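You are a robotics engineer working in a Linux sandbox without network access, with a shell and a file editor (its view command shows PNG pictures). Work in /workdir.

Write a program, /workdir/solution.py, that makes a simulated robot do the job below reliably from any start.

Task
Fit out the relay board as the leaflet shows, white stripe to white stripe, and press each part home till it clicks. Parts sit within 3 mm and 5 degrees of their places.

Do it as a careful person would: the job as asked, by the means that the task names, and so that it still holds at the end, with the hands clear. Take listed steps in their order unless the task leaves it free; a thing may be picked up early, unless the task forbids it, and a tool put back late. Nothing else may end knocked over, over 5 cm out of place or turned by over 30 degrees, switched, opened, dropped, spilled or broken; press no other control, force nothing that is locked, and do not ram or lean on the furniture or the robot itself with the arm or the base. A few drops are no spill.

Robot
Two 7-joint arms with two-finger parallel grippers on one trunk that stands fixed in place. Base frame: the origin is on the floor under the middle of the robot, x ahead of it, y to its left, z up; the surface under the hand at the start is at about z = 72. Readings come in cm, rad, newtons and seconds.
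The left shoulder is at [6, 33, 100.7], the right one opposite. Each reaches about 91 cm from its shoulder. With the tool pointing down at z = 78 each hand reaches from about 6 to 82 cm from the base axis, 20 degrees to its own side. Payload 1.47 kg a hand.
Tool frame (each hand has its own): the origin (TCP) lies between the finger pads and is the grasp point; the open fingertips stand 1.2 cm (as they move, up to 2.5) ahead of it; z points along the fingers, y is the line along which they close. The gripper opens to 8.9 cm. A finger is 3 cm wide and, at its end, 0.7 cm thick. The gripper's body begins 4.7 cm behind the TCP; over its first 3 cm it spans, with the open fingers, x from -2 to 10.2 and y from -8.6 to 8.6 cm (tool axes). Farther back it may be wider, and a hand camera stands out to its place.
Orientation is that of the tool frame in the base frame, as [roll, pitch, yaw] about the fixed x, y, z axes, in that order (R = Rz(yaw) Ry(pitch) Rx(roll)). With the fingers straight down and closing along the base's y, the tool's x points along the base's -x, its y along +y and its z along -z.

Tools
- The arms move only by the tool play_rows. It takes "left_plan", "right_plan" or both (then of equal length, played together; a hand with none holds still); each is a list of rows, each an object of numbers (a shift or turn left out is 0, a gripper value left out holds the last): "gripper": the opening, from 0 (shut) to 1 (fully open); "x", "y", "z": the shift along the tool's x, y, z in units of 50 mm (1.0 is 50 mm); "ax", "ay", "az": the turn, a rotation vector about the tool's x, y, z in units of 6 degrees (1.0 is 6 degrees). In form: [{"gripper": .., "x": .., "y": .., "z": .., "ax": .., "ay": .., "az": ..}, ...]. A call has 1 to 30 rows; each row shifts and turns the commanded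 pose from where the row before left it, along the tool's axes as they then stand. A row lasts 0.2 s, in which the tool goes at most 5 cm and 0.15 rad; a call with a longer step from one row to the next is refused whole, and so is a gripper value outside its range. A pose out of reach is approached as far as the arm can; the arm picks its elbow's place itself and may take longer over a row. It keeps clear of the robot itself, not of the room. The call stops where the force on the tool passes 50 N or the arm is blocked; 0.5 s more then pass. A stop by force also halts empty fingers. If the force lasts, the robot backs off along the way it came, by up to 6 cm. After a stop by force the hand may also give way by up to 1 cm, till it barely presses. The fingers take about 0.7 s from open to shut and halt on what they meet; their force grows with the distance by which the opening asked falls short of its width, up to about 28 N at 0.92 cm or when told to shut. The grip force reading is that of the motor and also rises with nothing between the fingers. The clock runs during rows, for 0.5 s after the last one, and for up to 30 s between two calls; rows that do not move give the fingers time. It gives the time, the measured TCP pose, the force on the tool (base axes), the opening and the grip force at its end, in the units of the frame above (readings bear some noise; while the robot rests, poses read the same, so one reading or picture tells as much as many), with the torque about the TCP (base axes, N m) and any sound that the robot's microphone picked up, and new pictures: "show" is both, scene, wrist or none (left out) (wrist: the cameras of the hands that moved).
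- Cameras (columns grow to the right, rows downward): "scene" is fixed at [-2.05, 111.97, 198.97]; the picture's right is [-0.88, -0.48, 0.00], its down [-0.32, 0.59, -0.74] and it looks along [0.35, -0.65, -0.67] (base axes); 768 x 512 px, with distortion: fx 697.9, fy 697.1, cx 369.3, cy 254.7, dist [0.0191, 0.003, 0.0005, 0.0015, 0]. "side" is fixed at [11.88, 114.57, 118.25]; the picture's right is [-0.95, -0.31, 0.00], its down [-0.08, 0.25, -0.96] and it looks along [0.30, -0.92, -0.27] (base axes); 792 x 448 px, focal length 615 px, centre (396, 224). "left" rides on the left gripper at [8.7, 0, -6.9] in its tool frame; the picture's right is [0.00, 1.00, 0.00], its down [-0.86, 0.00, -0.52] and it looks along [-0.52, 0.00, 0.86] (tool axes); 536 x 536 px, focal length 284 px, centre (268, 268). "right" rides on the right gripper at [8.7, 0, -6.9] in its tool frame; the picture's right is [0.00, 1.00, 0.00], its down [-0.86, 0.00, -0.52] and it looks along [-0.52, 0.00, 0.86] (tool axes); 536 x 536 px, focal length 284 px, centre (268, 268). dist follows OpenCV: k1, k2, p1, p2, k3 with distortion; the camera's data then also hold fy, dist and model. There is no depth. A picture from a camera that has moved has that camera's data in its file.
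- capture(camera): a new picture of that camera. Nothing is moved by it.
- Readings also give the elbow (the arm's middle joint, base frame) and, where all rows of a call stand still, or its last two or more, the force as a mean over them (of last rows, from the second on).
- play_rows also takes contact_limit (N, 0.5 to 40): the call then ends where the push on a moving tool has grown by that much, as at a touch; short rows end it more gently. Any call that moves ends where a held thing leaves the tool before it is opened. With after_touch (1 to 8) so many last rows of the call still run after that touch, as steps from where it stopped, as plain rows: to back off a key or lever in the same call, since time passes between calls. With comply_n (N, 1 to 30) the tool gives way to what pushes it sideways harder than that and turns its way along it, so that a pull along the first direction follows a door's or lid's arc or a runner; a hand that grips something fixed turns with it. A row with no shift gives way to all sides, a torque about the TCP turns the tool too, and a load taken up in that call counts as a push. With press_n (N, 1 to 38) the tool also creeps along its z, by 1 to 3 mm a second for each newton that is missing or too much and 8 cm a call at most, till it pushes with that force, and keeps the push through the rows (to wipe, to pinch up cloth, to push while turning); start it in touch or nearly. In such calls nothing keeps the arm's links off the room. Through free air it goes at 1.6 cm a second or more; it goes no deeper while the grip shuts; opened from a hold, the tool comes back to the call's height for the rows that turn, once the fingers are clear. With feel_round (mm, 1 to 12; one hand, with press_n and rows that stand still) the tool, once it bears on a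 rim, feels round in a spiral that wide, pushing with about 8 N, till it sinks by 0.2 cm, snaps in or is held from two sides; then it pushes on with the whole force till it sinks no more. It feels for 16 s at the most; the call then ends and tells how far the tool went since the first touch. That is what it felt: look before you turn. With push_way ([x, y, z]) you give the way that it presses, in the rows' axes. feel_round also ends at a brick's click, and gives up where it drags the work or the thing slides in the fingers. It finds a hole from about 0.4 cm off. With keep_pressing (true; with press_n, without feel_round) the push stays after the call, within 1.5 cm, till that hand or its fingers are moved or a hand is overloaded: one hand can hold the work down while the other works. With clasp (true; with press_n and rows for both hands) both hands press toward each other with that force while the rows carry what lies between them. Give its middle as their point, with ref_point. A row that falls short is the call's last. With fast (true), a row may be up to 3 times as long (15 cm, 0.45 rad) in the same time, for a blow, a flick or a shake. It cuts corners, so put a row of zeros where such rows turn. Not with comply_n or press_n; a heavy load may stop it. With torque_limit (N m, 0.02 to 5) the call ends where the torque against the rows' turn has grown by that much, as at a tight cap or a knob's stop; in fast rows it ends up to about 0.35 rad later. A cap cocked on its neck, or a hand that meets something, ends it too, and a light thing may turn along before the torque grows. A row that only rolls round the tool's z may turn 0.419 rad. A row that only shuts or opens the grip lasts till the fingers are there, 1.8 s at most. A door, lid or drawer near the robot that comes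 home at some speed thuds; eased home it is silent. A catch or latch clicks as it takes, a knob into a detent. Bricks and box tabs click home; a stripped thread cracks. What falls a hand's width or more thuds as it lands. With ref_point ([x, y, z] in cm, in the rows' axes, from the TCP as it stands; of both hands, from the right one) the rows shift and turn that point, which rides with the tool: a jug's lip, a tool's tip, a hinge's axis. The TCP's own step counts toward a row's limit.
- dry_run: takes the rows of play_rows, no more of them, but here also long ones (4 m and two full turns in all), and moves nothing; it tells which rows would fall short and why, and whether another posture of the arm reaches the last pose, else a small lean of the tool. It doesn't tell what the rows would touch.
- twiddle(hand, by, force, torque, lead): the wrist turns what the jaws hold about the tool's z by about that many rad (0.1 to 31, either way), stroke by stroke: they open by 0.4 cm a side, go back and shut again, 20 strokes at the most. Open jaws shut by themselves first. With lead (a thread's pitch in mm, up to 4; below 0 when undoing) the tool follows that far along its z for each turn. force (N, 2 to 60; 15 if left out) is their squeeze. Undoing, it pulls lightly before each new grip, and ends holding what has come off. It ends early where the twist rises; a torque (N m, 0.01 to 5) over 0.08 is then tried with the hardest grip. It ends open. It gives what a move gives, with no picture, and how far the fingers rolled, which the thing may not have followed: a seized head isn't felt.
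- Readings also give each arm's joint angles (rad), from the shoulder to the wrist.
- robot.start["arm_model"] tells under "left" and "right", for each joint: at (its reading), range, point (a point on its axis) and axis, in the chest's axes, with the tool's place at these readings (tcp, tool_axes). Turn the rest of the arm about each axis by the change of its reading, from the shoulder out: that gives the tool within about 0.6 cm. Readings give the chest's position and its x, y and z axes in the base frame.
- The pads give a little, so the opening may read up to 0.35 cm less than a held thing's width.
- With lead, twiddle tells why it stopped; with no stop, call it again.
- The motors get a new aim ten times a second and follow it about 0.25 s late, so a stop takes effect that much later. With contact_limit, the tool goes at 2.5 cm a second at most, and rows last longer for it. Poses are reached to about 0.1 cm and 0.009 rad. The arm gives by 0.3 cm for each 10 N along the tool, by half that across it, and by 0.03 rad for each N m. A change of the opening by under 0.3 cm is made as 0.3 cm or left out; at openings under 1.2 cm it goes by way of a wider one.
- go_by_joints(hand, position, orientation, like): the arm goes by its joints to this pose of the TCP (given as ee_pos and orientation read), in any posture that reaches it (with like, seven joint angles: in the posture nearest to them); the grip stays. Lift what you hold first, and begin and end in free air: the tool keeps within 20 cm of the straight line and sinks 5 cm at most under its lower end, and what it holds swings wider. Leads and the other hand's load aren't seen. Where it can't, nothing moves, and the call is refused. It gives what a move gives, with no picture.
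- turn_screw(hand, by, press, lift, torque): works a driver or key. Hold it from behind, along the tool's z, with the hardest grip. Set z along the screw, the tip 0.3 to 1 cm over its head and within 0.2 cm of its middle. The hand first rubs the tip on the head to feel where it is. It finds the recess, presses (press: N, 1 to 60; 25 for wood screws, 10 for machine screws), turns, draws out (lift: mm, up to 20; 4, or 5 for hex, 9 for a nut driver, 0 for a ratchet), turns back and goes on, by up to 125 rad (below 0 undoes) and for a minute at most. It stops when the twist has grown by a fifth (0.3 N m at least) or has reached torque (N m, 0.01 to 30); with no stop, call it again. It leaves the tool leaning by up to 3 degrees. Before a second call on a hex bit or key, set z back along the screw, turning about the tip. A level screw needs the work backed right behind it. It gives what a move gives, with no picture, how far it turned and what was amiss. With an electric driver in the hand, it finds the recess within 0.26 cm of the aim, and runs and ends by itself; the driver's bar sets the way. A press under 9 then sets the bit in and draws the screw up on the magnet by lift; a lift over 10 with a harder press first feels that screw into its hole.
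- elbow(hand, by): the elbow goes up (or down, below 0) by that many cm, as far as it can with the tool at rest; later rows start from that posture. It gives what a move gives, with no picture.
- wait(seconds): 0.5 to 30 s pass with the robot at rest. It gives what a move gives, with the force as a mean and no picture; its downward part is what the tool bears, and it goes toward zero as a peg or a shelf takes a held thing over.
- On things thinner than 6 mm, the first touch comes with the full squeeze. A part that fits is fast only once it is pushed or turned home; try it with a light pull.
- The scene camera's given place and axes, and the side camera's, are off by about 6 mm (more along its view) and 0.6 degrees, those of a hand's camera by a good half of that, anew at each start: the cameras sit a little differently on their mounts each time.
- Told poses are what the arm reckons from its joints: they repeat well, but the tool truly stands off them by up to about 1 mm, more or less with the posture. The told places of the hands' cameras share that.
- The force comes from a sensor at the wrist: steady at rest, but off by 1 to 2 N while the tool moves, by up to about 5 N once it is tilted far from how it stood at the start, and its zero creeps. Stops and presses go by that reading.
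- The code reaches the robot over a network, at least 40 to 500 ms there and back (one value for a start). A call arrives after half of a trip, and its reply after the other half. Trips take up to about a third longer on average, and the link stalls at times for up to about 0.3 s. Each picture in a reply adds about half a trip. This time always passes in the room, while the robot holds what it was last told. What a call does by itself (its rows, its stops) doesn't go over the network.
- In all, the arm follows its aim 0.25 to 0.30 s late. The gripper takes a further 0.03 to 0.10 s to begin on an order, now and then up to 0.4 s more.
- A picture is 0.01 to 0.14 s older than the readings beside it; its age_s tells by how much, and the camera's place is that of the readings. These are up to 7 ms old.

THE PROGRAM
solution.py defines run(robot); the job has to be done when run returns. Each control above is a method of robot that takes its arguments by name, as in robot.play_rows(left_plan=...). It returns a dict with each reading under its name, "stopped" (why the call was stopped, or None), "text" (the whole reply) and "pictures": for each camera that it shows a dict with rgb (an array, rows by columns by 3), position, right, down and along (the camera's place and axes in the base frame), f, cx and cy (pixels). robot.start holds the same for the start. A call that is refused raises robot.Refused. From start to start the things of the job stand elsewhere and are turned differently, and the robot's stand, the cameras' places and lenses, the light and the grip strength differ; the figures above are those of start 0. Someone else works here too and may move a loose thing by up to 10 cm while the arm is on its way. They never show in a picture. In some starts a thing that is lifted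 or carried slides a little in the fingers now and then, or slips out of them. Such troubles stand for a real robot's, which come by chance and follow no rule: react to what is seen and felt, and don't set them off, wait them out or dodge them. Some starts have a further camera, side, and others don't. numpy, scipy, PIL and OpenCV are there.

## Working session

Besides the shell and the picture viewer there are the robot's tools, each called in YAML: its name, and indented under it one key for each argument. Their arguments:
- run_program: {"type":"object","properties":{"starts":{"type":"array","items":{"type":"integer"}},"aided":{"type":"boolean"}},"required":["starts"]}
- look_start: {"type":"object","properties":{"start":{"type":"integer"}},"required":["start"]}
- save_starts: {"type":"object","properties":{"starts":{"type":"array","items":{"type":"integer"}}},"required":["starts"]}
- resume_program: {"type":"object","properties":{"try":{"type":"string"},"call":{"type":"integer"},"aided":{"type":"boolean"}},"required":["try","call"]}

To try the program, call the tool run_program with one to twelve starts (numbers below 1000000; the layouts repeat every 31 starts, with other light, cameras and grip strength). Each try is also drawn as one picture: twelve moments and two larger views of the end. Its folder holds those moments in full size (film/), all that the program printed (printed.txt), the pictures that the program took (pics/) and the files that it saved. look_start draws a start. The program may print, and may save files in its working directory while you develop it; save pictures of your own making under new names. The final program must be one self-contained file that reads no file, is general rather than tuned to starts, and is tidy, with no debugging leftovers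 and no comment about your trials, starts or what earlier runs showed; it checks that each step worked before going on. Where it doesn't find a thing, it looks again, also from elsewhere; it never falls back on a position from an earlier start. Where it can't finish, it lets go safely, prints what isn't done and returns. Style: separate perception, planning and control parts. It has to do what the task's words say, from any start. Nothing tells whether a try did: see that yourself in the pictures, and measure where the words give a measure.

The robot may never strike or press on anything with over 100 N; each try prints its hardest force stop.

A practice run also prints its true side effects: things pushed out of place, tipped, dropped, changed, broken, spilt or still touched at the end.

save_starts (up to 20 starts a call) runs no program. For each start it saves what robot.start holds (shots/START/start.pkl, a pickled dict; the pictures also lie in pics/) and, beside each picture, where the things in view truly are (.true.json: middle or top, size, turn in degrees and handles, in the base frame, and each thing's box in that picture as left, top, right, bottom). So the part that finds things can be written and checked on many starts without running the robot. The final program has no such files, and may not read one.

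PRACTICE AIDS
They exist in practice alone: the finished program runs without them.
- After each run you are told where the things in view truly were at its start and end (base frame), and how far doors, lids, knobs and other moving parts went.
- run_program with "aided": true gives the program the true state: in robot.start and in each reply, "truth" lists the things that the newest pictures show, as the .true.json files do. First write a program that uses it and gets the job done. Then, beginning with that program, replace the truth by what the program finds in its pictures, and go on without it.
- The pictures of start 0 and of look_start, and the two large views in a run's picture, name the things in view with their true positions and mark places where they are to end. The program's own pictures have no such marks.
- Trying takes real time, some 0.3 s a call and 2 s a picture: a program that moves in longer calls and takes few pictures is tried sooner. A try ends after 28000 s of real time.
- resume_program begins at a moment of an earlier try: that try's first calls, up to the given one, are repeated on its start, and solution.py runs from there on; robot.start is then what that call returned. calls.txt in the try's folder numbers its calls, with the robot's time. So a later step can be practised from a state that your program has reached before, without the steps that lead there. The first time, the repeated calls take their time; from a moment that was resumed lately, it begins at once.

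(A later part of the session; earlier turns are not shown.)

```bash
cd /workdir/dev; cat src/f_scene.py src/g_arm.py src/i_control.py
```

```text
# ======================================================================================
# Perception: what is known of the table and the things on it
# ======================================================================================


class Part:
    """A part that has been seen: loose on the table, held in a hand or seated."""

    def __init__(self, kind, pose):
        self.kind, self.pose, self.state = kind, pose, "loose"
        self.failures, self.pressed = 0, False

    @property
    def place(self):
        return self.pose[:3, 3]

    @property
    def boxes(self):
        return placed(self.pose, self.kind.boxes)


class Room:
    """The board, the parts and all that the arms have to keep clear of."""

    def __init__(self, rng):
        self.rng, self.table, self.wall = rng, TABLE_GUESS, WORK_AREA[1][0]
        self.board, self.fixtures, self.clutter = None, [], []
        self.parts, self.seated, self.struck_off = [], {}, []
        self.unexplored = [span((66, 120), (-80, 80), (0, 100)), self.slab(10)]
        self.grid = ground_grid(*WORK_AREA, self.table, 0.5)
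        self.bare = self.seen = np.zeros(self.grid.shape[:2])
        self.in_use = np.ones(self.grid.shape[:2], bool)

    def slab(self, height):
        return span((15, 130), (-100, 130), (0, self.table + height))

    def known(self, but=None):
        """Boxes of the things that pictures are expected to show."""
        parts = [part for part in self.parts if part is not but and part.state != "held"]
        return self.fixtures + [box for part in parts for box in part.boxes]

    def obstacles(self, but=None):
        wall = span((-60, 130), (self.wall - 30, self.wall), (0, 200))
        return self.known(but) + self.clutter + self.unexplored + [wall]

    def seat(self, kind, socket):
        """The pose of a part that sits in its socket."""
        return self.board @ shift(*SOCKETS[socket], kind.top)

    def note_seated(self, part, socket):
        part.state, part.pose, self.seated[socket] = "seated", self.seat(part.kind, socket), part

    def stands_in(self, part, socket):
        """Whether a part stands in a socket the right way round, be it home or not."""
        seat = self.seat(part.kind, socket)
        distance, angle = apart(part.kind.nearest(part.pose, seat), seat)
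        return distance < 1.0 and (abs(part.pose[2, 2]) > 0.95 if part.kind.round else angle < 15)

    def looks_home(self, part, socket, views):
        """Whether the views show a part on its seat."""
        seat = self.seat(part.kind, socket)
        fit = fit_part(part.kind, seat, views, self.known(part), (6, 4, 2, 1.5), [0.1] * 3 + [0.015] * 3)
        distance, angle = apart(fit.pose, seat)
        return fit.support > 0.5 and distance < 0.4 and angle < 5

    def set_board(self, board):
        self.board, self.table = board, board[2, 3] - SOCKET_HEIGHT
        self.fixtures = placed(board, BOARD) + self.fixtures[len(BOARD):]
        if self.unexplored:
            behind = board @ shift(10, 0, -SOCKET_HEIGHT) @ LEAFLET_SLOPE
            self.unexplored = placed(behind, [span((0, 30), (-80, 80), (0, 32))]) + [self.slab(7)]

    def find_fixtures(self, views):
        leaflet = find_leaflet(views, self.board, self.rng)
        self.fixtures = placed(self.board, BOARD) + placed(leaflet, [LEAFLET])
        for holder in find_holders(views, self.board, self.rng):
            self.fixtures += placed(holder, [HOLDER])
        self.unexplored = []

    def map_table(self, views):
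        """Notes where the table is bare; the wall is at its right end, and the rest is clutter."""
        for view in views:
            is_open = np.float32(~view.silhouette(view.hands + self.known(), 0.3))
            brown = likeness(cv2.GaussianBlur(view.colours(), (0, 0), 1.0), "brown")
            pixels = view.project(self.grid)
            self.seen = self.seen + (lookup(is_open, pixels) > 0.5)
            self.bare = self.bare + (lookup(brown * is_open, pixels) > 0.5)
        x, y = self.grid[..., 0], self.grid[..., 1]
        length = 0.5 * ((self.bare > 0.5 * self.seen) & (x > 32) & (x < 75)).sum(0)
        ends = y[0][(y[0] < self.board[1, 3] - 20) & (length < 8)]
        self.wall = min(self.wall, ends.max(initial=y.min()))
        explained = y < self.wall + 1
        for box in self.fixtures:
            explained |= box_distance(box, self.grid + 0.1 * Z) < 2
            explained |= box_distance(box, self.grid + 8 * Z) < 0
        cluttered = ndimage.binary_opening((self.bare == 0) & ~explained, np.ones((11, 11)))
        self.in_use, self.clutter = ~ndimage.binary_dilation(cluttered, iterations=3), []
        self.in_use &= (y > self.wall + 1) & (y < self.board[1, 3] + PARTS_RANGE)
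        for j in range(0, cluttered.shape[1], 5):
            strip = cluttered[:, j:j + 5].any(1) & (x[:, 0] > 32)
            for run, in ndimage.find_objects(ndimage.label(strip)[0]):
                self.clutter.append(span(x[[run.start, run.stop - 1], 0], y[0, j] + np.array([0, 2.5]),
                                         (0, self.table + CLUTTER_HEIGHT)))

    def loose(self, kind):
        return [part for part in self.parts if part.kind is kind and part.state == "loose"]

    def missing(self, kind):
        wanted = sum(name == kind.name for name, _ in LEAFLET_ORDER)
        return wanted - sum(part.kind is kind for part in self.parts)

    def finder(self, kind, place, views, but=None):
        return Finder(kind, place, views, self.known(but), self.table, self.rng)

    def find_parts(self, views):
        """Adds the parts that the views show and that aren't yet listed."""
        for kind in filter(self.missing, KINDS.values()):
            evidences = (Evidence(view, self.known(), self.table) for view in views)
            grid = self.grid + np.multiply.outer(kind.half.min() + np.array([0.3, 1.6, 3]), Z)[:, None, None]
            doubtful = []
            for place in vote(kind, evidences, grid, self.in_use, self.missing(kind) + 4):
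                chosen = best_views(views, place, self.known(), 3)
                if self.missing(kind) and len(chosen) > 1 and self.vacant(place):
                    sighting = self.finder(kind, place, chosen).anyhow(place)
                    if sighting.convincing and sighting.support > 0.6:
                        self.add(kind, sighting.pose)
                    elif sighting.convincing:
                        doubtful.append(sighting)
            for sighting in sorted(doubtful, key=lambda seen: self.strikes(seen.pose) - seen.merit):
                self.add(kind, sighting.pose)

    def strikes(self, pose):
        """How often a closer look has failed to show a part at about this place."""
        return sum(apart(pose, other)[0] < 3 for other in self.struck_off)

    def vacant(self, place):
        return all(box_distance(box, place) > 0.3 for box in self.known())

    def add(self, kind, pose):
        if self.missing(kind) and self.vacant(pose[:3, 3]):
            self.parts.append(Part(kind, pose))

    def check_parts(self, views, parts, afresh=None):
        """Refits those of the loose parts that the views show, and strikes off any that is gone."""
        for part in [part for part in parts if part.state == "loose"]:
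            chosen = best_views(views, part.place, self.known(part), 3)
            if len(chosen) > 1:
                finder = self.finder(part.kind, part.place, chosen, part)
                sighting = finder.near(part.pose)
                if part is afresh or not sighting.convincing:
                    sighting = max(sighting, finder.anyhow(part.place), key=merit)
                part.pose = sighting.pose
                if not sighting.convincing:
                    self.parts.remove(part)
                    self.struck_off.append(part.pose)
# ======================================================================================
# Planning: the arms
# ======================================================================================

SHOULDER = np.array([6.0, 33.0, 0.0])
UPPER_ARM = np.array([5.25, 0, 29.3])
FOREARM = np.array([-7.75, 0, 34.25])
WRIST = np.array([-7.6, 0, 24.68])
LOWEST = np.array([-3.0, -1.9, -3.0, 0.55, -3.0, 0.12, -2.98])
HIGHEST = np.array([3.0, 1.9, 3.0, 2.85, 3.0, 2.7, 2.98])
SWIVELS = np.arange(-75, 76, 7.5)
# Balls that cover the left arm: the joint that each rides on, its middle there and its radius.
BALLS = np.array([(1, 0, -8, 0, 6), (1, 0, -5, 9, 5.4), (1, 0, 0, 18, 5), (2, 0, 0, -6, 5),
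                  (3, 0, 0, 0, 5.5), (3, 0, 8, 0, 5.6), (3, -4, 6, 6, 5), (3, -7.75, 1, 14, 5),
                  (4, 0, 0, -15, 4.8), (4, 0, -4, -8, 4.8), (4, 0, -7.5, 0, 4.8), (5, 0, 0, 0, 4.6),
                  (6, 0, 0, -10, 4.6), (6, 0, 0, -4, 4.6), (6, 0, 0, 2, 4.6)])
FLANGE = np.array([-1, -1, 1])


def zyz_angles(rotation, sign):
    first = np.arctan2(sign * rotation[..., 1, 2], sign * rotation[..., 0, 2])
    last = np.arctan2(sign * rotation[..., 2, 1], -sign * rotation[..., 2, 0])
    return np.stack([first, sign * np.arccos(np.clip(rotation[..., 2, 2], -1, 1)), last], -1)


def square_to(v, axis):
    return unit(v - (v * axis).sum(-1, keepdims=True) * axis)


class Arm:
    """The kinematics of one arm; the right one mirrors the left."""

    def __init__(self, side, chest):
        self.side = side
        self.shoulder = np.array(chest) + SHOULDER * [1, side, 1]
        self.signs = np.resize([-side, 1], 7)

    def links(self, joints):
        """Rotations and origins of the seven links."""
        angles, rotations, rotation = np.asarray(joints) * self.signs, [], np.eye(3)
        for j in range(7):
            a, b = (0, 1) if j % 2 == 0 else (2, 0)
            step = np.tile(np.eye(3), angles.shape[:-1] + (1, 1))
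            step[..., a, a] = step[..., b, b] = np.cos(angles[..., j])
            step[..., b, a], step[..., a, b] = np.sin(angles[..., j]), -np.sin(angles[..., j])
            rotation = rotation @ step
            rotations.append(rotation)
        shoulder = self.shoulder + 0 * angles[..., :3]
        elbow = shoulder + rotations[2] @ UPPER_ARM
        wrist = elbow + rotations[3] @ FOREARM
        return rotations, [shoulder, shoulder, shoulder + rotations[2] @ (UPPER_ARM * Z), elbow,
                           wrist, wrist, wrist + rotations[5] @ (WRIST - 15 * Z)]

    def tool(self, joints):
        rotations, origins = self.links(joints)
        return frame(rotations[6] * FLANGE, origins[5] + rotations[5] @ WRIST)

    def balls(self, joints):
        rotations, origins = self.links(joints)
        middles = BALLS[:, 1:4] * [1, self.side, 1]
        return np.stack([origins[j] + rotations[j] @ middle
                         for j, middle in zip(BALLS[:, 0].astype(int), middles)], -2)

    def solve(self, tools):
        """For each tool pose, a posture for every swivel and shoulder bend, and which are valid."""
        tip, pointing = tools[:, None, :3, 3], tools[:, None, :3, 2]
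        swivel = np.radians(SWIVELS)[:, None]
        upper, fore = np.linalg.norm(UPPER_ARM), np.linalg.norm(FOREARM)
        to_wrist = tip - WRIST[2] * pointing - self.shoulder + 0 * swivel
        offset = -square_to(to_wrist, pointing)
        for _ in range(30):
            length = np.linalg.norm(to_wrist - WRIST[0] * offset, axis=-1, keepdims=True)
            line = (to_wrist - WRIST[0] * offset) / length
            up = square_to(Z, line)
            out = np.cos(swivel) * up + np.sin(swivel) * self.side * np.cross(up, line)
            rise, fall = (np.arccos(np.clip((a * a + length ** 2 - b * b) / (2 * a * length), -1, 1))
                          for a, b in ((upper, fore), (fore, upper)))
            rise = rise + np.arctan2(UPPER_ARM[0], UPPER_ARM[2])
            fall = fall + np.arctan2(-FOREARM[0], FOREARM[2])
            fore_axis = np.cos(fall) * line - np.sin(fall) * out
            offset = unit(0.3 * offset - 0.7 * square_to(fore_axis, pointing))
        hinge = np.cross(out, line)
        upper_link, fore_link = (np.stack([np.cross(hinge, axis), hinge, axis], -1) for axis in
                                 (np.cos(rise) * line + np.sin(rise) * out, fore_axis))
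        wrist = zyz_angles(np.swapaxes(fore_link, -1, -2) @ (tools[:, None, :3, :3] * FLANGE), 1)
        joints = np.concatenate([np.dstack([zyz_angles(upper_link, sign), rise + fall, wrist])
                                 for sign in (1, -1)], 1) * self.signs
        valid = np.abs(self.tool(joints) - tools[:, None]).max((2, 3)) < 0.01
        return joints, valid & ((joints > LOWEST) & (joints < HIGHEST)).all(-1)
# ======================================================================================
# Control: the robot's tools
# ======================================================================================

ROW_SHIFT, ROW_TURN, MOST_ROWS = 5.0, np.radians(6), 30
Load = namedtuple("Load", "part grasp")


class Setback(Exception):
    """A step didn't go as planned."""


class Blocked(Setback):
    """The hands can't get at a place; the arguments are a text, the part at hand and the place."""


class Lost(Setback):
    """A search has found nothing."""


class Hand:
    """One arm with its gripper and camera, as last read."""

    def __init__(self, name, start):
        self.name, self.camera = name, Camera()
        self.arm = Arm(1 if name == "left" else -1, start["chest position"])
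        self.load, self.way_out, self.refusals = None, None, []
        self.read(start)
        self.aim = self.tool

    def read(self, reply):
        turned = Rotation.from_euler("xyz", reply[self.name + "_orientation"]).as_matrix()
        self.tool = frame(turned, reply[self.name + "_ee_pos"])
        self.joints = np.array(reply[self.name + "_joint angles"])
        self.width = reply[self.name + "_width"]

    @property
    def boxes(self):
        """What rides on the tool, in its frame."""
        held = placed(inverse(self.load.grasp.pose), self.load.part.kind.boxes) if self.load else []
        return hand_boxes(self.width) + held

    @property
    def load_pose(self):
        return self.tool @ inverse(self.load.grasp.pose)

    def take(self, part, grasp, pose):
        """Notes that the fingers have shut on a part that is now at this pose."""
        grasp = grasp._replace(pose=inverse(pose) @ self.tool)
        self.load, part.state, part.pressed = Load(part, grasp), "held", False

    @property
    def empty(self):
        return self.width < 0.6

    def grips(self, grasp):
        return -0.5 < self.width - grasp.width < 0.35

    def refused(self, start, end):
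        return any(np.abs(np.r_[start, end] - way).max() < 0.15 for way in self.refusals)


class Rig:
    """Plays the robot's tools and keeps the hands' readings."""

    def __init__(self, robot):
        self.robot, self.clicked = robot, False
        self.hands = {name: Hand(name, robot.start) for name in HANDS}

    def note(self, reply):
        for hand in self.hands.values():
            hand.read(reply)
        self.clicked |= bool(re.search("heard.*(snap|click)", reply["text"]))
        return reply["stopped"]

    def picture(self, hand, reply=None):
        """A view of the hand's camera, from a reply or newly taken."""
        picture = (reply or self.robot.capture(camera=hand.name))["pictures"][hand.name]
        tools = {name: each.tool for name, each in self.hands.items()}
        widths = {name: each.width for name, each in self.hands.items()}
        return View(hand.name, hand.camera, picture, tools, widths)

    def play(self, hand, rows, **options):
        try:
            return self.note(self.robot.play_rows(**{hand.name + "_plan": rows}, **options))
        except self.robot.Refused as refusal:
            raise Setback(f"the {hand.name} arm refused a move: {refusal}") from None

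    def slide(self, hand, *tools, step=3.5, **options):
        """Moves the tool in straight lines through the poses; returns why it stopped short."""
        poses = [hand.aim]
        for tool in tools:
            start, (distance, angle) = poses[-1], apart(poses[-1], tool)
            count = min(int(max(distance / step, angle / 7)) + 1, MOST_ROWS // len(tools))
            poses += [between(start, tool, (i + 1) / count) for i in range(count)]
        poses = np.array(poses)
        moves = untwist(inverse(poses[:-1]) @ poses[1:]) / np.repeat([ROW_SHIFT, ROW_TURN], 3)
        rows = [dict(zip(("x", "y", "z", "ax", "ay", "az"), move.tolist())) for move in moves]
        stopped = self.play(hand, rows, **options)
        hand.aim = hand.tool if stopped or apart(hand.tool, tools[-1])[0] > 0.5 else tools[-1]
        return stopped

    def grip(self, hand, opening):
        self.play(hand, [{"gripper": float(np.clip(opening / FULL_OPEN, 0, 1))}])

    def open(self, hand, opening):
        if abs(hand.width - opening) > 0.15:
            self.grip(hand, opening)

    def swing(self, hand, tool, posture):
        """Goes to a pose by the joints; False if the robot refuses."""
        try:
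            stopped = self.note(self.robot.go_by_joints(
                hand=hand.name, position=tool[:3, 3].tolist(), like=posture.tolist(),
                orientation=Rotation.from_matrix(tool[:3, :3]).as_euler("xyz").tolist()))
        except self.robot.Refused:
            hand.refusals.append(np.r_[hand.joints, posture])
            return False
        arrived = apart(hand.tool, tool)[0] < 0.8
        hand.aim = tool if arrived and not stopped else hand.tool
        if hand.load and hand.empty:
            raise Setback(f"the {hand.load.part.kind.name} slipped out of the {hand.name} hand")
        if stopped or not arrived:
            raise Setback(f"the {hand.name} arm didn't get where it was sent: {stopped}")
        return True

    def press(self, hand, force, **options):
        """Pushes straight down with a force, from where the tool is in touch."""
        way = (hand.tool[:3, :3].T @ -Z).tolist()
        stopped = self.play(hand, [{"z": 0.0}] * 10, press_n=force, push_way=way, **options)
        hand.aim = hand.tool
        if not stopped:
            # A push leaves the commanded pose beyond the tool; this brings it back.
            self.swing(hand, hand.tool, hand.joints)
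```

```bash
cd /workdir/dev; cat src/h_plan.py
```

```text
# ======================================================================================
# Planning: postures, routes, grasps and hand-overs
# ======================================================================================

DOWN = frame(np.diag([1.0, -1.0, -1.0]))
CAMERA_SEAT = np.array([8.7, 0, -6.9])
CAMERA_TILT = 31.1
JOINT_WEIGHTS = np.array([0.5, 1, 0.5, 1, 0.5, 0.5, 0.1])
APPROACH = 6.0
LIFT = 7.0
RELEASE = 0.55
TOUCHY = 0.12

# A goal is a tool pose with the posture to take there. A grasp is the tool's pose in a part's
# frame, with the part's width between the pads and the opening with which to come in.
Goal = namedtuple("Goal", "tool joints cost")
Grasp = namedtuple("Grasp", "pose width opening")
Insertion = namedtuple("Insertion", "cost hand roll lean joints")
Pick = namedtuple("Pick", "hand grasp goal purpose")
Pass = namedtuple("Pass", "giving taking insertion grasp")


def back_off(tool, distance):
    return tool @ frame(position=np.multiply.outer(distance, -Z))


def raised(tool, height):
    return frame(position=np.multiply.outer(height, Z)) @ tool


def slant(tools):
    """Degrees by which the fingers don't point straight down."""
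    return np.degrees(np.arccos(np.clip(-tools[..., 2, 2], -1, 1)))


def grip_width(kind, closing):
    """A part's width along a direction of its frame."""
    return 2 * (kind.half[0] if kind.round else kind.corners[:, np.abs(closing[:2]).argmax()].max())


def top_grasp(kind, roll, lean, cover):
    """The grasp from above, with the camera turned by roll from the stripe."""
    pose = shift(0, 0, kind.top - cover) @ turn(Z, roll) @ DOWN @ turn(Y, lean)
    width = grip_width(kind, pose[:3, 1])
    spare = PAD_HALF * abs(np.sin(np.radians(lean)))
    return Grasp(back_off(pose, fingertip(width) + 0.6 * spare), width, width + 1.3)


def taking_grasp(kind, giving, insertion):
    """The deepest grasp for an insertion that keeps clear of the giving hand, and its cost."""
    giver = placed(giving.pose, hand_boxes(giving.width))
    for tool in back_off(giving.pose, np.array([0, 2, 5])):
        giver += placed(tool, hand_boxes(giving.width + 2 * RELEASE))
    for less in (0, 0.1, 0.2, 0.3, 0.4):
        taking = top_grasp(kind, insertion.roll, insertion.lean, kind.covers[1] - less)
        tools = back_off(taking.pose, np.array([0, 2, APPROACH]))
        if all(clearance(tools, hand_boxes(width), giver, 0.3).min() > 0.2
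               for width in (taking.width, taking.opening)):
            return taking, 3 * less
    return None, None


def passing_grasps(part):
    """Tool poses in a part's frame that pinch its pin end and leave its top free.

    Returns the poses, the widths and the costs.
    """
    kind, rows = part.kind, []
    rolls = np.arange(0, 360, 10) if kind.round else np.add.outer((0, 90, 180, 270), (0, -5, 5, -10, 10))
    from_side = frame(np.c_[-Z, -Y, -X])
    lying = abs(part.pose[2, 2]) < 0.7
    for roll, lean in itertools.product(rolls.ravel(), [-5, 5, *range(-40, 41, 10)]):
        facing = turn(Z, roll) @ from_side @ turn(Y, lean)
        tilt = slant(part.pose @ facing)
        if tilt > (42 if lying else 72):
            continue
        width = grip_width(kind, facing[:3, 1])
        square = roll if kind.round else 90 * np.round(roll / 90)
        deep = 0.35 if kind.round else grip_width(kind, turn(Z, square)[:3, 0]) / 2
        faces = [ground_grid((0.05 - deep, deep), (0.05 - kind.top, kind.top), side * width / 2, 0.1)
                 for side in (1, -1)]
        faces = carry(turn(Z, square), np.reshape(faces, (2, -1, 3))[..., [0, 2, 1]])
        edge = kind.covers[0] - kind.top - 0.6 * deep * np.tan(np.radians(abs(lean)))
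        pivot = shift(0, 0, edge) @ facing @ shift(PAD_HALF, 0, 0)
        local = carry(inverse(pivot), faces)
        depths = np.arange(-1.0, (1.0 if kind.round else deep) + 0.1, 0.1)
        under = (np.abs(local[..., 0]) < PAD_HALF) & (local[..., 2] < depths[:, None, None])
        full = 2 * deep * kind.covers[0]
        for depth, area in zip(depths, 0.01 * under.sum(2).min(1)):
            if area > min(0.6 * full, 0.9) * (1.5 if kind.round else 1):
                cost = 2 * max(0, 1 - area / full) + (tilt / 35) ** 2 + (lean / 25) ** 2 * lying
                cost += abs(roll - square) / 6 + kind.round * max(0, 0.9 - depth)
                rows.append((back_off(pivot, fingertip(width) - depth), width, cost))
    return rows


def any_grasps(part):
    """Tool poses in a part's frame whose pads meet it at two places opposite each other.

    Such a grasp is good enough to carry the part elsewhere. Returns what passing_grasps does.
    """
    rows, skin = [], part.kind.surface
    asides, depths = np.array(list(itertools.product(np.arange(-1.6, 1.7, 0.4),
                                                     np.arange(-1.2, 1.3, 0.2)))).T
    leans = [np.eye(4)] + [turn(Z, way) @ turn(X, tilt) @ turn(Z, -way)
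                           for tilt in (15, 30) for way in range(0, 360, 60)]
    heading = np.degrees(np.arctan2(part.pose[1, 2], part.pose[0, 2]))
    for lean, yaw in itertools.product(leans, range(0, 180, 10)):
        facing = frame(part.pose[:3, :3].T) @ turn(Z, heading) @ lean @ turn(Z, yaw) @ DOWN
        local = carry(inverse(facing), skin)
        x, y, z = local.T
        inward = np.minimum(PAD_HALF - np.abs(x - asides[:, None]), depths[:, None] - z)
        ends, rims, patches = [], 0, []
        for side in (1, -1):
            reach = np.where(inward > 0.22, side * y, -9)
            ends.append(reach.max(1))
            rims = np.maximum(rims, np.where(inward > -0.08, side * y, -9).max(1) - ends[-1])
            touching = (reach > ends[-1][:, None] - 0.05)[..., None]
            patches.append([pick(np.where(touching, local[:, ::2], far), 1)
                            for pick, far in ((np.min, 9), (np.max, -9))])
        (low_a, high_a), (low_b, high_b) = patches
        overlap = np.minimum(high_a, high_b) - np.maximum(low_a, low_b)
        width = np.ceil((ends[0] + ends[1]) * 10) / 10
        skew = np.linalg.norm(np.minimum(overlap, 0), axis=1) / np.maximum(width, 0.1)
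        cost = 6 * skew - np.clip(overlap, 0, 0.7).sum(1) + (slant(lean @ DOWN) / 35) ** 2
        cost += 0.5 * np.abs(asides) + np.maximum(0, 0.5 - depths)
        for i in np.nonzero((width > 0.7) & (rims < 0.07) & (skew < 0.3))[0]:
            pose = facing @ shift(asides[i], (ends[0][i] - ends[1][i]) / 2,
                                  depths[i] - fingertip(width[i]))
            rows += [(pose, width[i], cost[i]), (pose @ turn(Z, 180), width[i], cost[i])]
    return rows


class Planner:
    """Chooses poses and postures that the arms reach and that keep clear of everything."""

    def __init__(self, room, hands):
        self.room, self.hands = room, hands
        self.rests = {}
        for hand in hands.values():
            tool = shift(36, 33 * hand.arm.side, room.table + 26) @ turn(Z, 140 * hand.arm.side) @ DOWN
            self.rests[hand] = self.reach(hand, tool[None], alone=True)

    def other(self, hand):
        return self.hands[OTHER[hand.name]]

    def arm_gap(self, hand, joints, other_joints=None):
        """For each posture, the gap between the arm and the room or the other arm."""
        balls, other = hand.arm.balls(joints), self.other(hand)
        boxes = [box for box in self.room.obstacles() if box.pose[2, 3] + box.half[2] > self.room.table + 9]
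        boxes.append(self.room.slab(4))
        gaps = np.min([box_distance(box, balls) for box in boxes], 0)
        if other_joints is not None:
            between_arms = np.linalg.norm(balls[..., None, :] - other.arm.balls(other_joints), axis=-1)
            hand_gaps = [box_distance(b, balls) for b in placed(other.arm.tool(other_joints), other.boxes)]
            gaps = np.min([gaps, (between_arms - BALLS[:, 4]).min(-1) - 2, np.min(hand_gaps, 0) - 1], 0)
        return (gaps - BALLS[:, 4]).min(-1)

    def reach(self, hand, tools, other_joints=None, alone=False, like=None):
        """The best posture at the first tool pose from which the arm follows the rest, or None.

        It keeps clear of the other arm, as that stands or in other_joints, unless it is alone.
        It is near to the posture like, or else to the present one.
        """
        joints, valid = hand.arm.solve(tools)
        valid = valid.all(0) & (np.abs(joints - joints[0]).max((0, 2)) < 0.9)
        if not valid.any():
            return None
        joints, swivel = joints[:, valid], np.tile(SWIVELS, 2)[valid]
        if other_joints is None and not alone:
            other_joints = self.other(hand).joints
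        gap = self.arm_gap(hand, joints, other_joints).min(0)
        strain = 4 * np.maximum(0, 0.95 - joints[..., 3]) + 4 * np.maximum(0, 0.5 - joints[..., 5])
        strain += 3 * np.maximum(0, np.abs(joints[..., [0, 2, 4, 6]]) - [2.6, 1.8, 2.6, 2.6]).sum(-1)
        cost = strain.max(0) + 0.3 * np.maximum(0, 4 - gap) + (swivel / 45) ** 2
        travel = np.abs(joints[0] - (hand.joints if like is None else like)) @ JOINT_WEIGHTS
        best = np.where(gap > 0.8, cost + 0.4 * travel, np.inf).argmin()
        return Goal(tools[0], joints[0, best], cost[best]) if gap[best] > 0.8 else None

    def surroundings(self, hand):
        """What a travelling hand has to keep clear of."""
        other = self.other(hand)
        return self.room.obstacles() + [self.room.slab(3.2)] + placed(other.tool, other.boxes)

    def route(self, hand, goal):
        """Postures through which the arm gets to a goal by its joints, or None."""
        obstacles, other = self.surroundings(hand), self.other(hand)
        other_balls = other.arm.balls(other.joints)

        def gaps(joints):
            tools = hand.arm.tool(joints)
            inside = carry(inverse(tools), other_balls)
            to_arm = np.min([box_distance(box, inside) - BALLS[:, 4] for box in hand.boxes], (0, 2))
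            to_room = np.minimum(clearance(tools, hand.boxes, obstacles), to_arm - 1)
            return np.c_[to_room, self.arm_gap(hand, joints, other.joints)]

        at_start, at_goal = gaps(np.array([hand.joints, goal.joints]))
        if at_goal.min() < 0.4:
            return None
        needed = np.minimum(1.8, np.minimum(at_start, at_goal) - 0.15)

        @functools.cache
        def clear(i, j):
            steps = int(np.abs(stops[i] - stops[j]) @ [25, 40, 25, 30, 15, 20, 8]) + 3
            joints = np.linspace(stops[i], stops[j], min(steps, 90))
            path = hand.arm.tool(joints)[:, :3, 3]
            stray = np.linalg.norm(path - np.linspace(path[0], path[-1], len(path)), axis=1).max()
            if stray > 17 or path[:, 2].min() < path[[0, -1], 2].min() - 4:
                return False
            return not hand.refused(stops[i], stops[j]) and (gaps(joints) > needed).all()

        stops = [hand.joints, goal.joints]
        if clear(0, 1):
            return stops[1:]
        for share in (0, 0.5, 1):
            joints = hand.joints + share * (goal.joints - hand.joints)
            tool = hand.arm.tool(joints)
            inward = unit((hand.arm.shoulder + 30 * X - tool[:3, 3]) * [1, 0.5, 0])
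            moves = [back * inward + up * Z for back, up in ((0, 5), (6, 5), (4, 12), (14, 10), (24, 14))]
            for postures, valid in zip(*hand.arm.solve(frame(position=np.array(moves)) @ tool)):
                if valid.any():
                    postures = postures[valid]
                    cost = np.abs(postures - joints).sum(1)
                    cost += np.maximum(0, 3 - self.arm_gap(hand, postures, other.joints))
                    stops.append(postures[cost.argmin()])
        vias = range(2, len(stops))
        paths = [(0, i, 1) for i in vias] + [(0, *pair, 1) for pair in itertools.permutations(vias, 2)]
        paths.sort(key=lambda path: len(path) + np.abs(np.diff([stops[i] for i in path], axis=0)).sum())
        for path in paths:
            if all(clear(i, j) for i, j in zip(path, path[1:])):
                return [stops[i] for i in path[1:]]
        return None

    def looks(self, hand, target, distance, yaw, earlier=()):
        """Goals from which the camera sees a place, the best first; yaw is the camera's side."""
        off_axis = np.radians(CAMERA_TILT - (12 if distance > 21 else 3))
        outward = unit((target - hand.arm.shoulder) * [1, 1, 0])
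        options = list(itertools.product(range(-165, 181, 15), (0, 12, 24, 36, -12), (1, 1.25)))
        turned, lean, farther = np.array(options).T
        tools = turn(np.cross(outward, Z), lean) @ turn(Z, yaw + turned) @ DOWN
        rays = tools[:, :3, :3] @ [np.sin(off_axis), 0, -np.cos(off_axis)]
        eyes = target + distance * farther[:, None] * rays
        tools[:, :3, 3] = eyes - tools[:, :3, :3] @ CAMERA_SEAT
        cost = np.abs(turned) / 40 + np.abs(lean) / 18 + 4 * (farther - 1)
        for view in earlier:
            cost += 10 * np.maximum(0, 0.65 - np.linalg.norm(rays - unit(view.eye - target), axis=1))
        cost += 5 * hidden(eyes, target + Z, [b for b in self.room.fixtures] + [self.room.slab(-1)])
        free = clearance(tools, hand.boxes, self.surroundings(hand)) > 1.8
        for i in sorted(np.nonzero(free)[0], key=cost.__getitem__):
            goal = self.reach(hand, tools[[i]])
            if goal and goal.cost < 3:
                yield goal

    def insertions(self, part, socket):
        """The ways in which a hand can hold a part to press it into its socket, the best first."""
        kind, obstacles = part.kind, self.room.obstacles(part)
        seat, found = self.room.seat(kind, socket), []
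        rolls = range(-105, 106, 15) if kind.round else (0, 90, 180, 270)
        for roll, lean in itertools.product(rolls, (0, 8, -8, 16, -16)):
            grasp = top_grasp(kind, roll, lean, kind.covers[1])
            tools = raised(seat @ grasp.pose, np.array([APPROACH, 2, -0.3]))
            boxes = hand_boxes(grasp.width + 2 * RELEASE)
            gap = clearance(tools, boxes, obstacles).min()
            cost = abs(lean) / 12 + max(0, 1 - gap)
            cost += abs(roll) / 60 if kind.round else (grasp.width > grip_width(kind, X)) * 0.5
            for hand in self.hands.values():
                goal = gap > 0.25 and self.reach(hand, tools, alone=True)
                if goal:
                    found.append(Insertion(cost + goal.cost, hand, roll, lean, goal.joints))
        return sorted(found, key=lambda insertion: insertion.cost)

    def passes(self, giver, kind, grasp, insertions):
        """Ways to pass on a part that the giver has in this grasp, the best first."""
        taker, choices = self.other(giver), []
        for insertion in [insertion for insertion in insertions if insertion.hand is taker][:25]:
            taking, cost = taking_grasp(kind, grasp, insertion)
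            if taking:
                choices.append((insertion.cost + cost, insertion, taking))
        side, options = giver.arm.side, []
        for (cost, insertion, taking), tip, swing, spin, (x, y, z) in itertools.product(
                sorted(choices, key=lambda choice: choice[0])[:5], (25, 35, 45, 55, 65), (0, 25, -25), (0, 25, -25),
                ((45, 0, 10), (45, 0, 13), (51, 0, 13), (39, 0, 11), (45, 8, 12), (45, -8, 12))):
            part = turn(Z, swing) @ turn(X, -side * tip) @ turn(Z, 90 * side) @ DOWN @ inverse(grasp.pose)
            part = frame(part[:3, :3], (x, y, self.room.table + z)) @ turn(Z, spin)
            slants = slant(part @ np.array([grasp.pose, taking.pose]))
            extra = ((slants / 45) ** 2).sum() + abs(swing) / 50 + (abs(x - 45) + abs(y) + z) / 20
            options.append((cost + extra, part, insertion, taking))
        options.sort(key=lambda option: option[0])
        obstacles = self.room.obstacles() + [self.room.slab(2)]
        for _, part, insertion, taking in options[:150]:
            giving = back_off(part @ grasp.pose, np.array([0, APPROACH]))
            coming = back_off(part @ taking.pose, np.array([APPROACH, 0]))
            if clearance(np.r_[giving, coming], hand_boxes(4.5), obstacles).min() > 1.5:
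                give = self.reach(giver, giving, alone=True)
                if give and give.cost < 1.5:
                    take = self.reach(taker, coming, give.joints, like=insertion.joints)
                    if take and take.cost < 1.5:
                        yield Pass(give, take, insertion, taking)

    def picks(self, part, insertions):
        """Ways to pick a part up, the best first: to insert it, to pass it on, or to shift it."""
        kind, obstacles = part.kind, self.room.obstacles(part)
        for _, hand, roll, lean, _ in insertions if part.pose[2, 2] > 0.9 else ():
            grasp = top_grasp(kind, roll, lean, kind.covers[1])
            tools = back_off(part.pose @ grasp.pose, np.array([APPROACH, 2, 0]))
            goal = self.reach(hand, tools, alone=True)
            if goal and clearance(tools, hand_boxes(grasp.opening), obstacles).min() > TOUCHY:
                yield Pick(hand, grasp, goal, "insert")
        givers = {self.other(insertion.hand): insertion.cost for insertion in insertions[::-1]}
        for hand, grasp, goal in itertools.islice(self.grasps(part, passing_grasps(part), givers), 20):
            if next(self.passes(hand, kind, grasp, insertions), None):
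                yield Pick(hand, grasp, goal, "pass")
        either = dict.fromkeys(self.hands.values(), 0)
        for hand, grasp, goal in itertools.islice(self.grasps(part, any_grasps(part), either), 20):
            if next(self.set_downs(hand, part, grasp), None):
                yield Pick(hand, grasp, goal, "shift")

    def grasps(self, part, rows, hands):
        """Those of the grasps that one of the hands can make; hands maps each to an extra cost."""
        if not rows:
            return
        poses, widths, costs = map(np.array, zip(*rows))
        tools, obstacles, options = part.pose @ poses, self.room.obstacles(part), []
        for width in set(widths):
            rows = np.nonzero(widths == width)[0]
            rows = rows[clearance(tools[rows], hand_boxes(width), [self.room.slab(0)]) > 0.13]
            shut = clearance(tools[rows], hand_boxes(width), obstacles, 0.6)
            rows, shut = rows[shut > TOUCHY], shut[shut > TOUCHY]
            for spare in (0.6, 0.35, 0.22) if len(rows) else ():
                boxes = hand_boxes(width + 2 * spare)
                gap = np.min([shut] + [clearance(back_off(tools[rows], distance), boxes, obstacles, 0.6)
                                       for distance in (0, 2.5, APPROACH)], 0)
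                cost = costs[rows] + 3 * (0.6 - spare) + 4 * (0.6 - gap)
                options += [(c + extra, i, hand, width + 2 * spare) for c, i, g in zip(cost, rows, gap)
                            if g > TOUCHY for hand, extra in hands.items()]
        options.sort(key=lambda option: option[0])
        tried, queue = set(), []
        for cost, i, hand, opening in options + [(np.inf, None, None, None)]:
            while queue and queue[0][0] <= cost:
                yield heapq.heappop(queue)[2]
            key = hand and (hand.name, *np.round(poses[i, :3, :3], 2).ravel())
            if key and key not in tried:
                tried.add(key)
                way = np.array([back_off(tools[i], APPROACH), tools[i], raised(tools[i], LIFT)])
                goal = self.reach(hand, way, self.rests[self.other(hand)].joints)
                if goal and self.clear_of_rest(hand, tools[i]):
                    found = hand, Grasp(poses[i], widths[i], opening), goal
                    heapq.heappush(queue, (cost + goal.cost, len(tried), found))

    def clear_of_rest(self, hand, tool):
        """Whether a hand at this pose, or above it, keeps clear of the other at rest."""
        resting = placed(self.rests[self.other(hand)].tool, hand_boxes(FULL_OPEN))
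        return clearance(raised(tool, np.array([0, 8.0])), hand_boxes(FULL_OPEN), resting, 4.0).min() > 3.5

    def set_downs(self, hand, part, grasp):
        """Goals above bare table, with the tool pose that lays the part down there."""
        room, kind = self.room, part.kind
        facing = frame(hand.tool[:3, :3]) @ inverse(grasp.pose) if hand.load else part.pose
        up = facing[2, :3] * ([1, 1, abs(facing[2, 2]) > 0.8] if kind.round else 1)
        if not kind.round or up[2]:
            up = np.sign(up) * (np.abs(up) == np.abs(up).max())
        flat = frame(Rotation.align_vectors(Z, unit(up))[0].as_matrix())
        heading = np.degrees(np.arctan2(-flat[1, 2], -flat[0, 2]))
        lowest = kind.half[0] if kind.round and not up[2] else -carry(flat, kind.corners)[:, 2].min()
        spots = ground_grid((34, 56), (-22, 23), room.table, 2.0).reshape(-1, 3)
        bare = ndimage.uniform_filter(np.float32(room.bare > 0.4 * room.seen), 9)
        cells = ((spots - room.grid[0, 0])[:, :2] / 0.5).astype(int)
        gap = np.min([box_distance(box, spots + Z) for box in room.obstacles(part)], 0)
        cost = np.maximum(0, 7 - gap) + np.linalg.norm(spots[:, :2] - [44, 0], axis=1) / 8
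        cost += 5 * (1 - bare[cells[:, 0], cells[:, 1]])
        boxes = hand_boxes(grasp.width + 2 * RELEASE)
        for i, yaw in itertools.product(cost.argsort()[:8], (0, 45, -45, 90, -90, 135, -135, 180)):
            tool = shift(spots[i] + lowest * Z) @ turn(Z, yaw - heading) @ flat @ grasp.pose
            tool = raised(tool, max(0, 0.1 - clearance(tool[None], boxes, [room.slab(0)])[0]))
            tools = raised(tool, np.array([APPROACH, 0]))
            if clearance(tools, boxes, room.obstacles(part)).min() > 0.5 and self.clear_of_rest(hand, tool):
                goal = self.reach(hand, tools, self.rests[self.other(hand)].joints)
                if goal and goal.cost < 1.5:
                    yield goal
```

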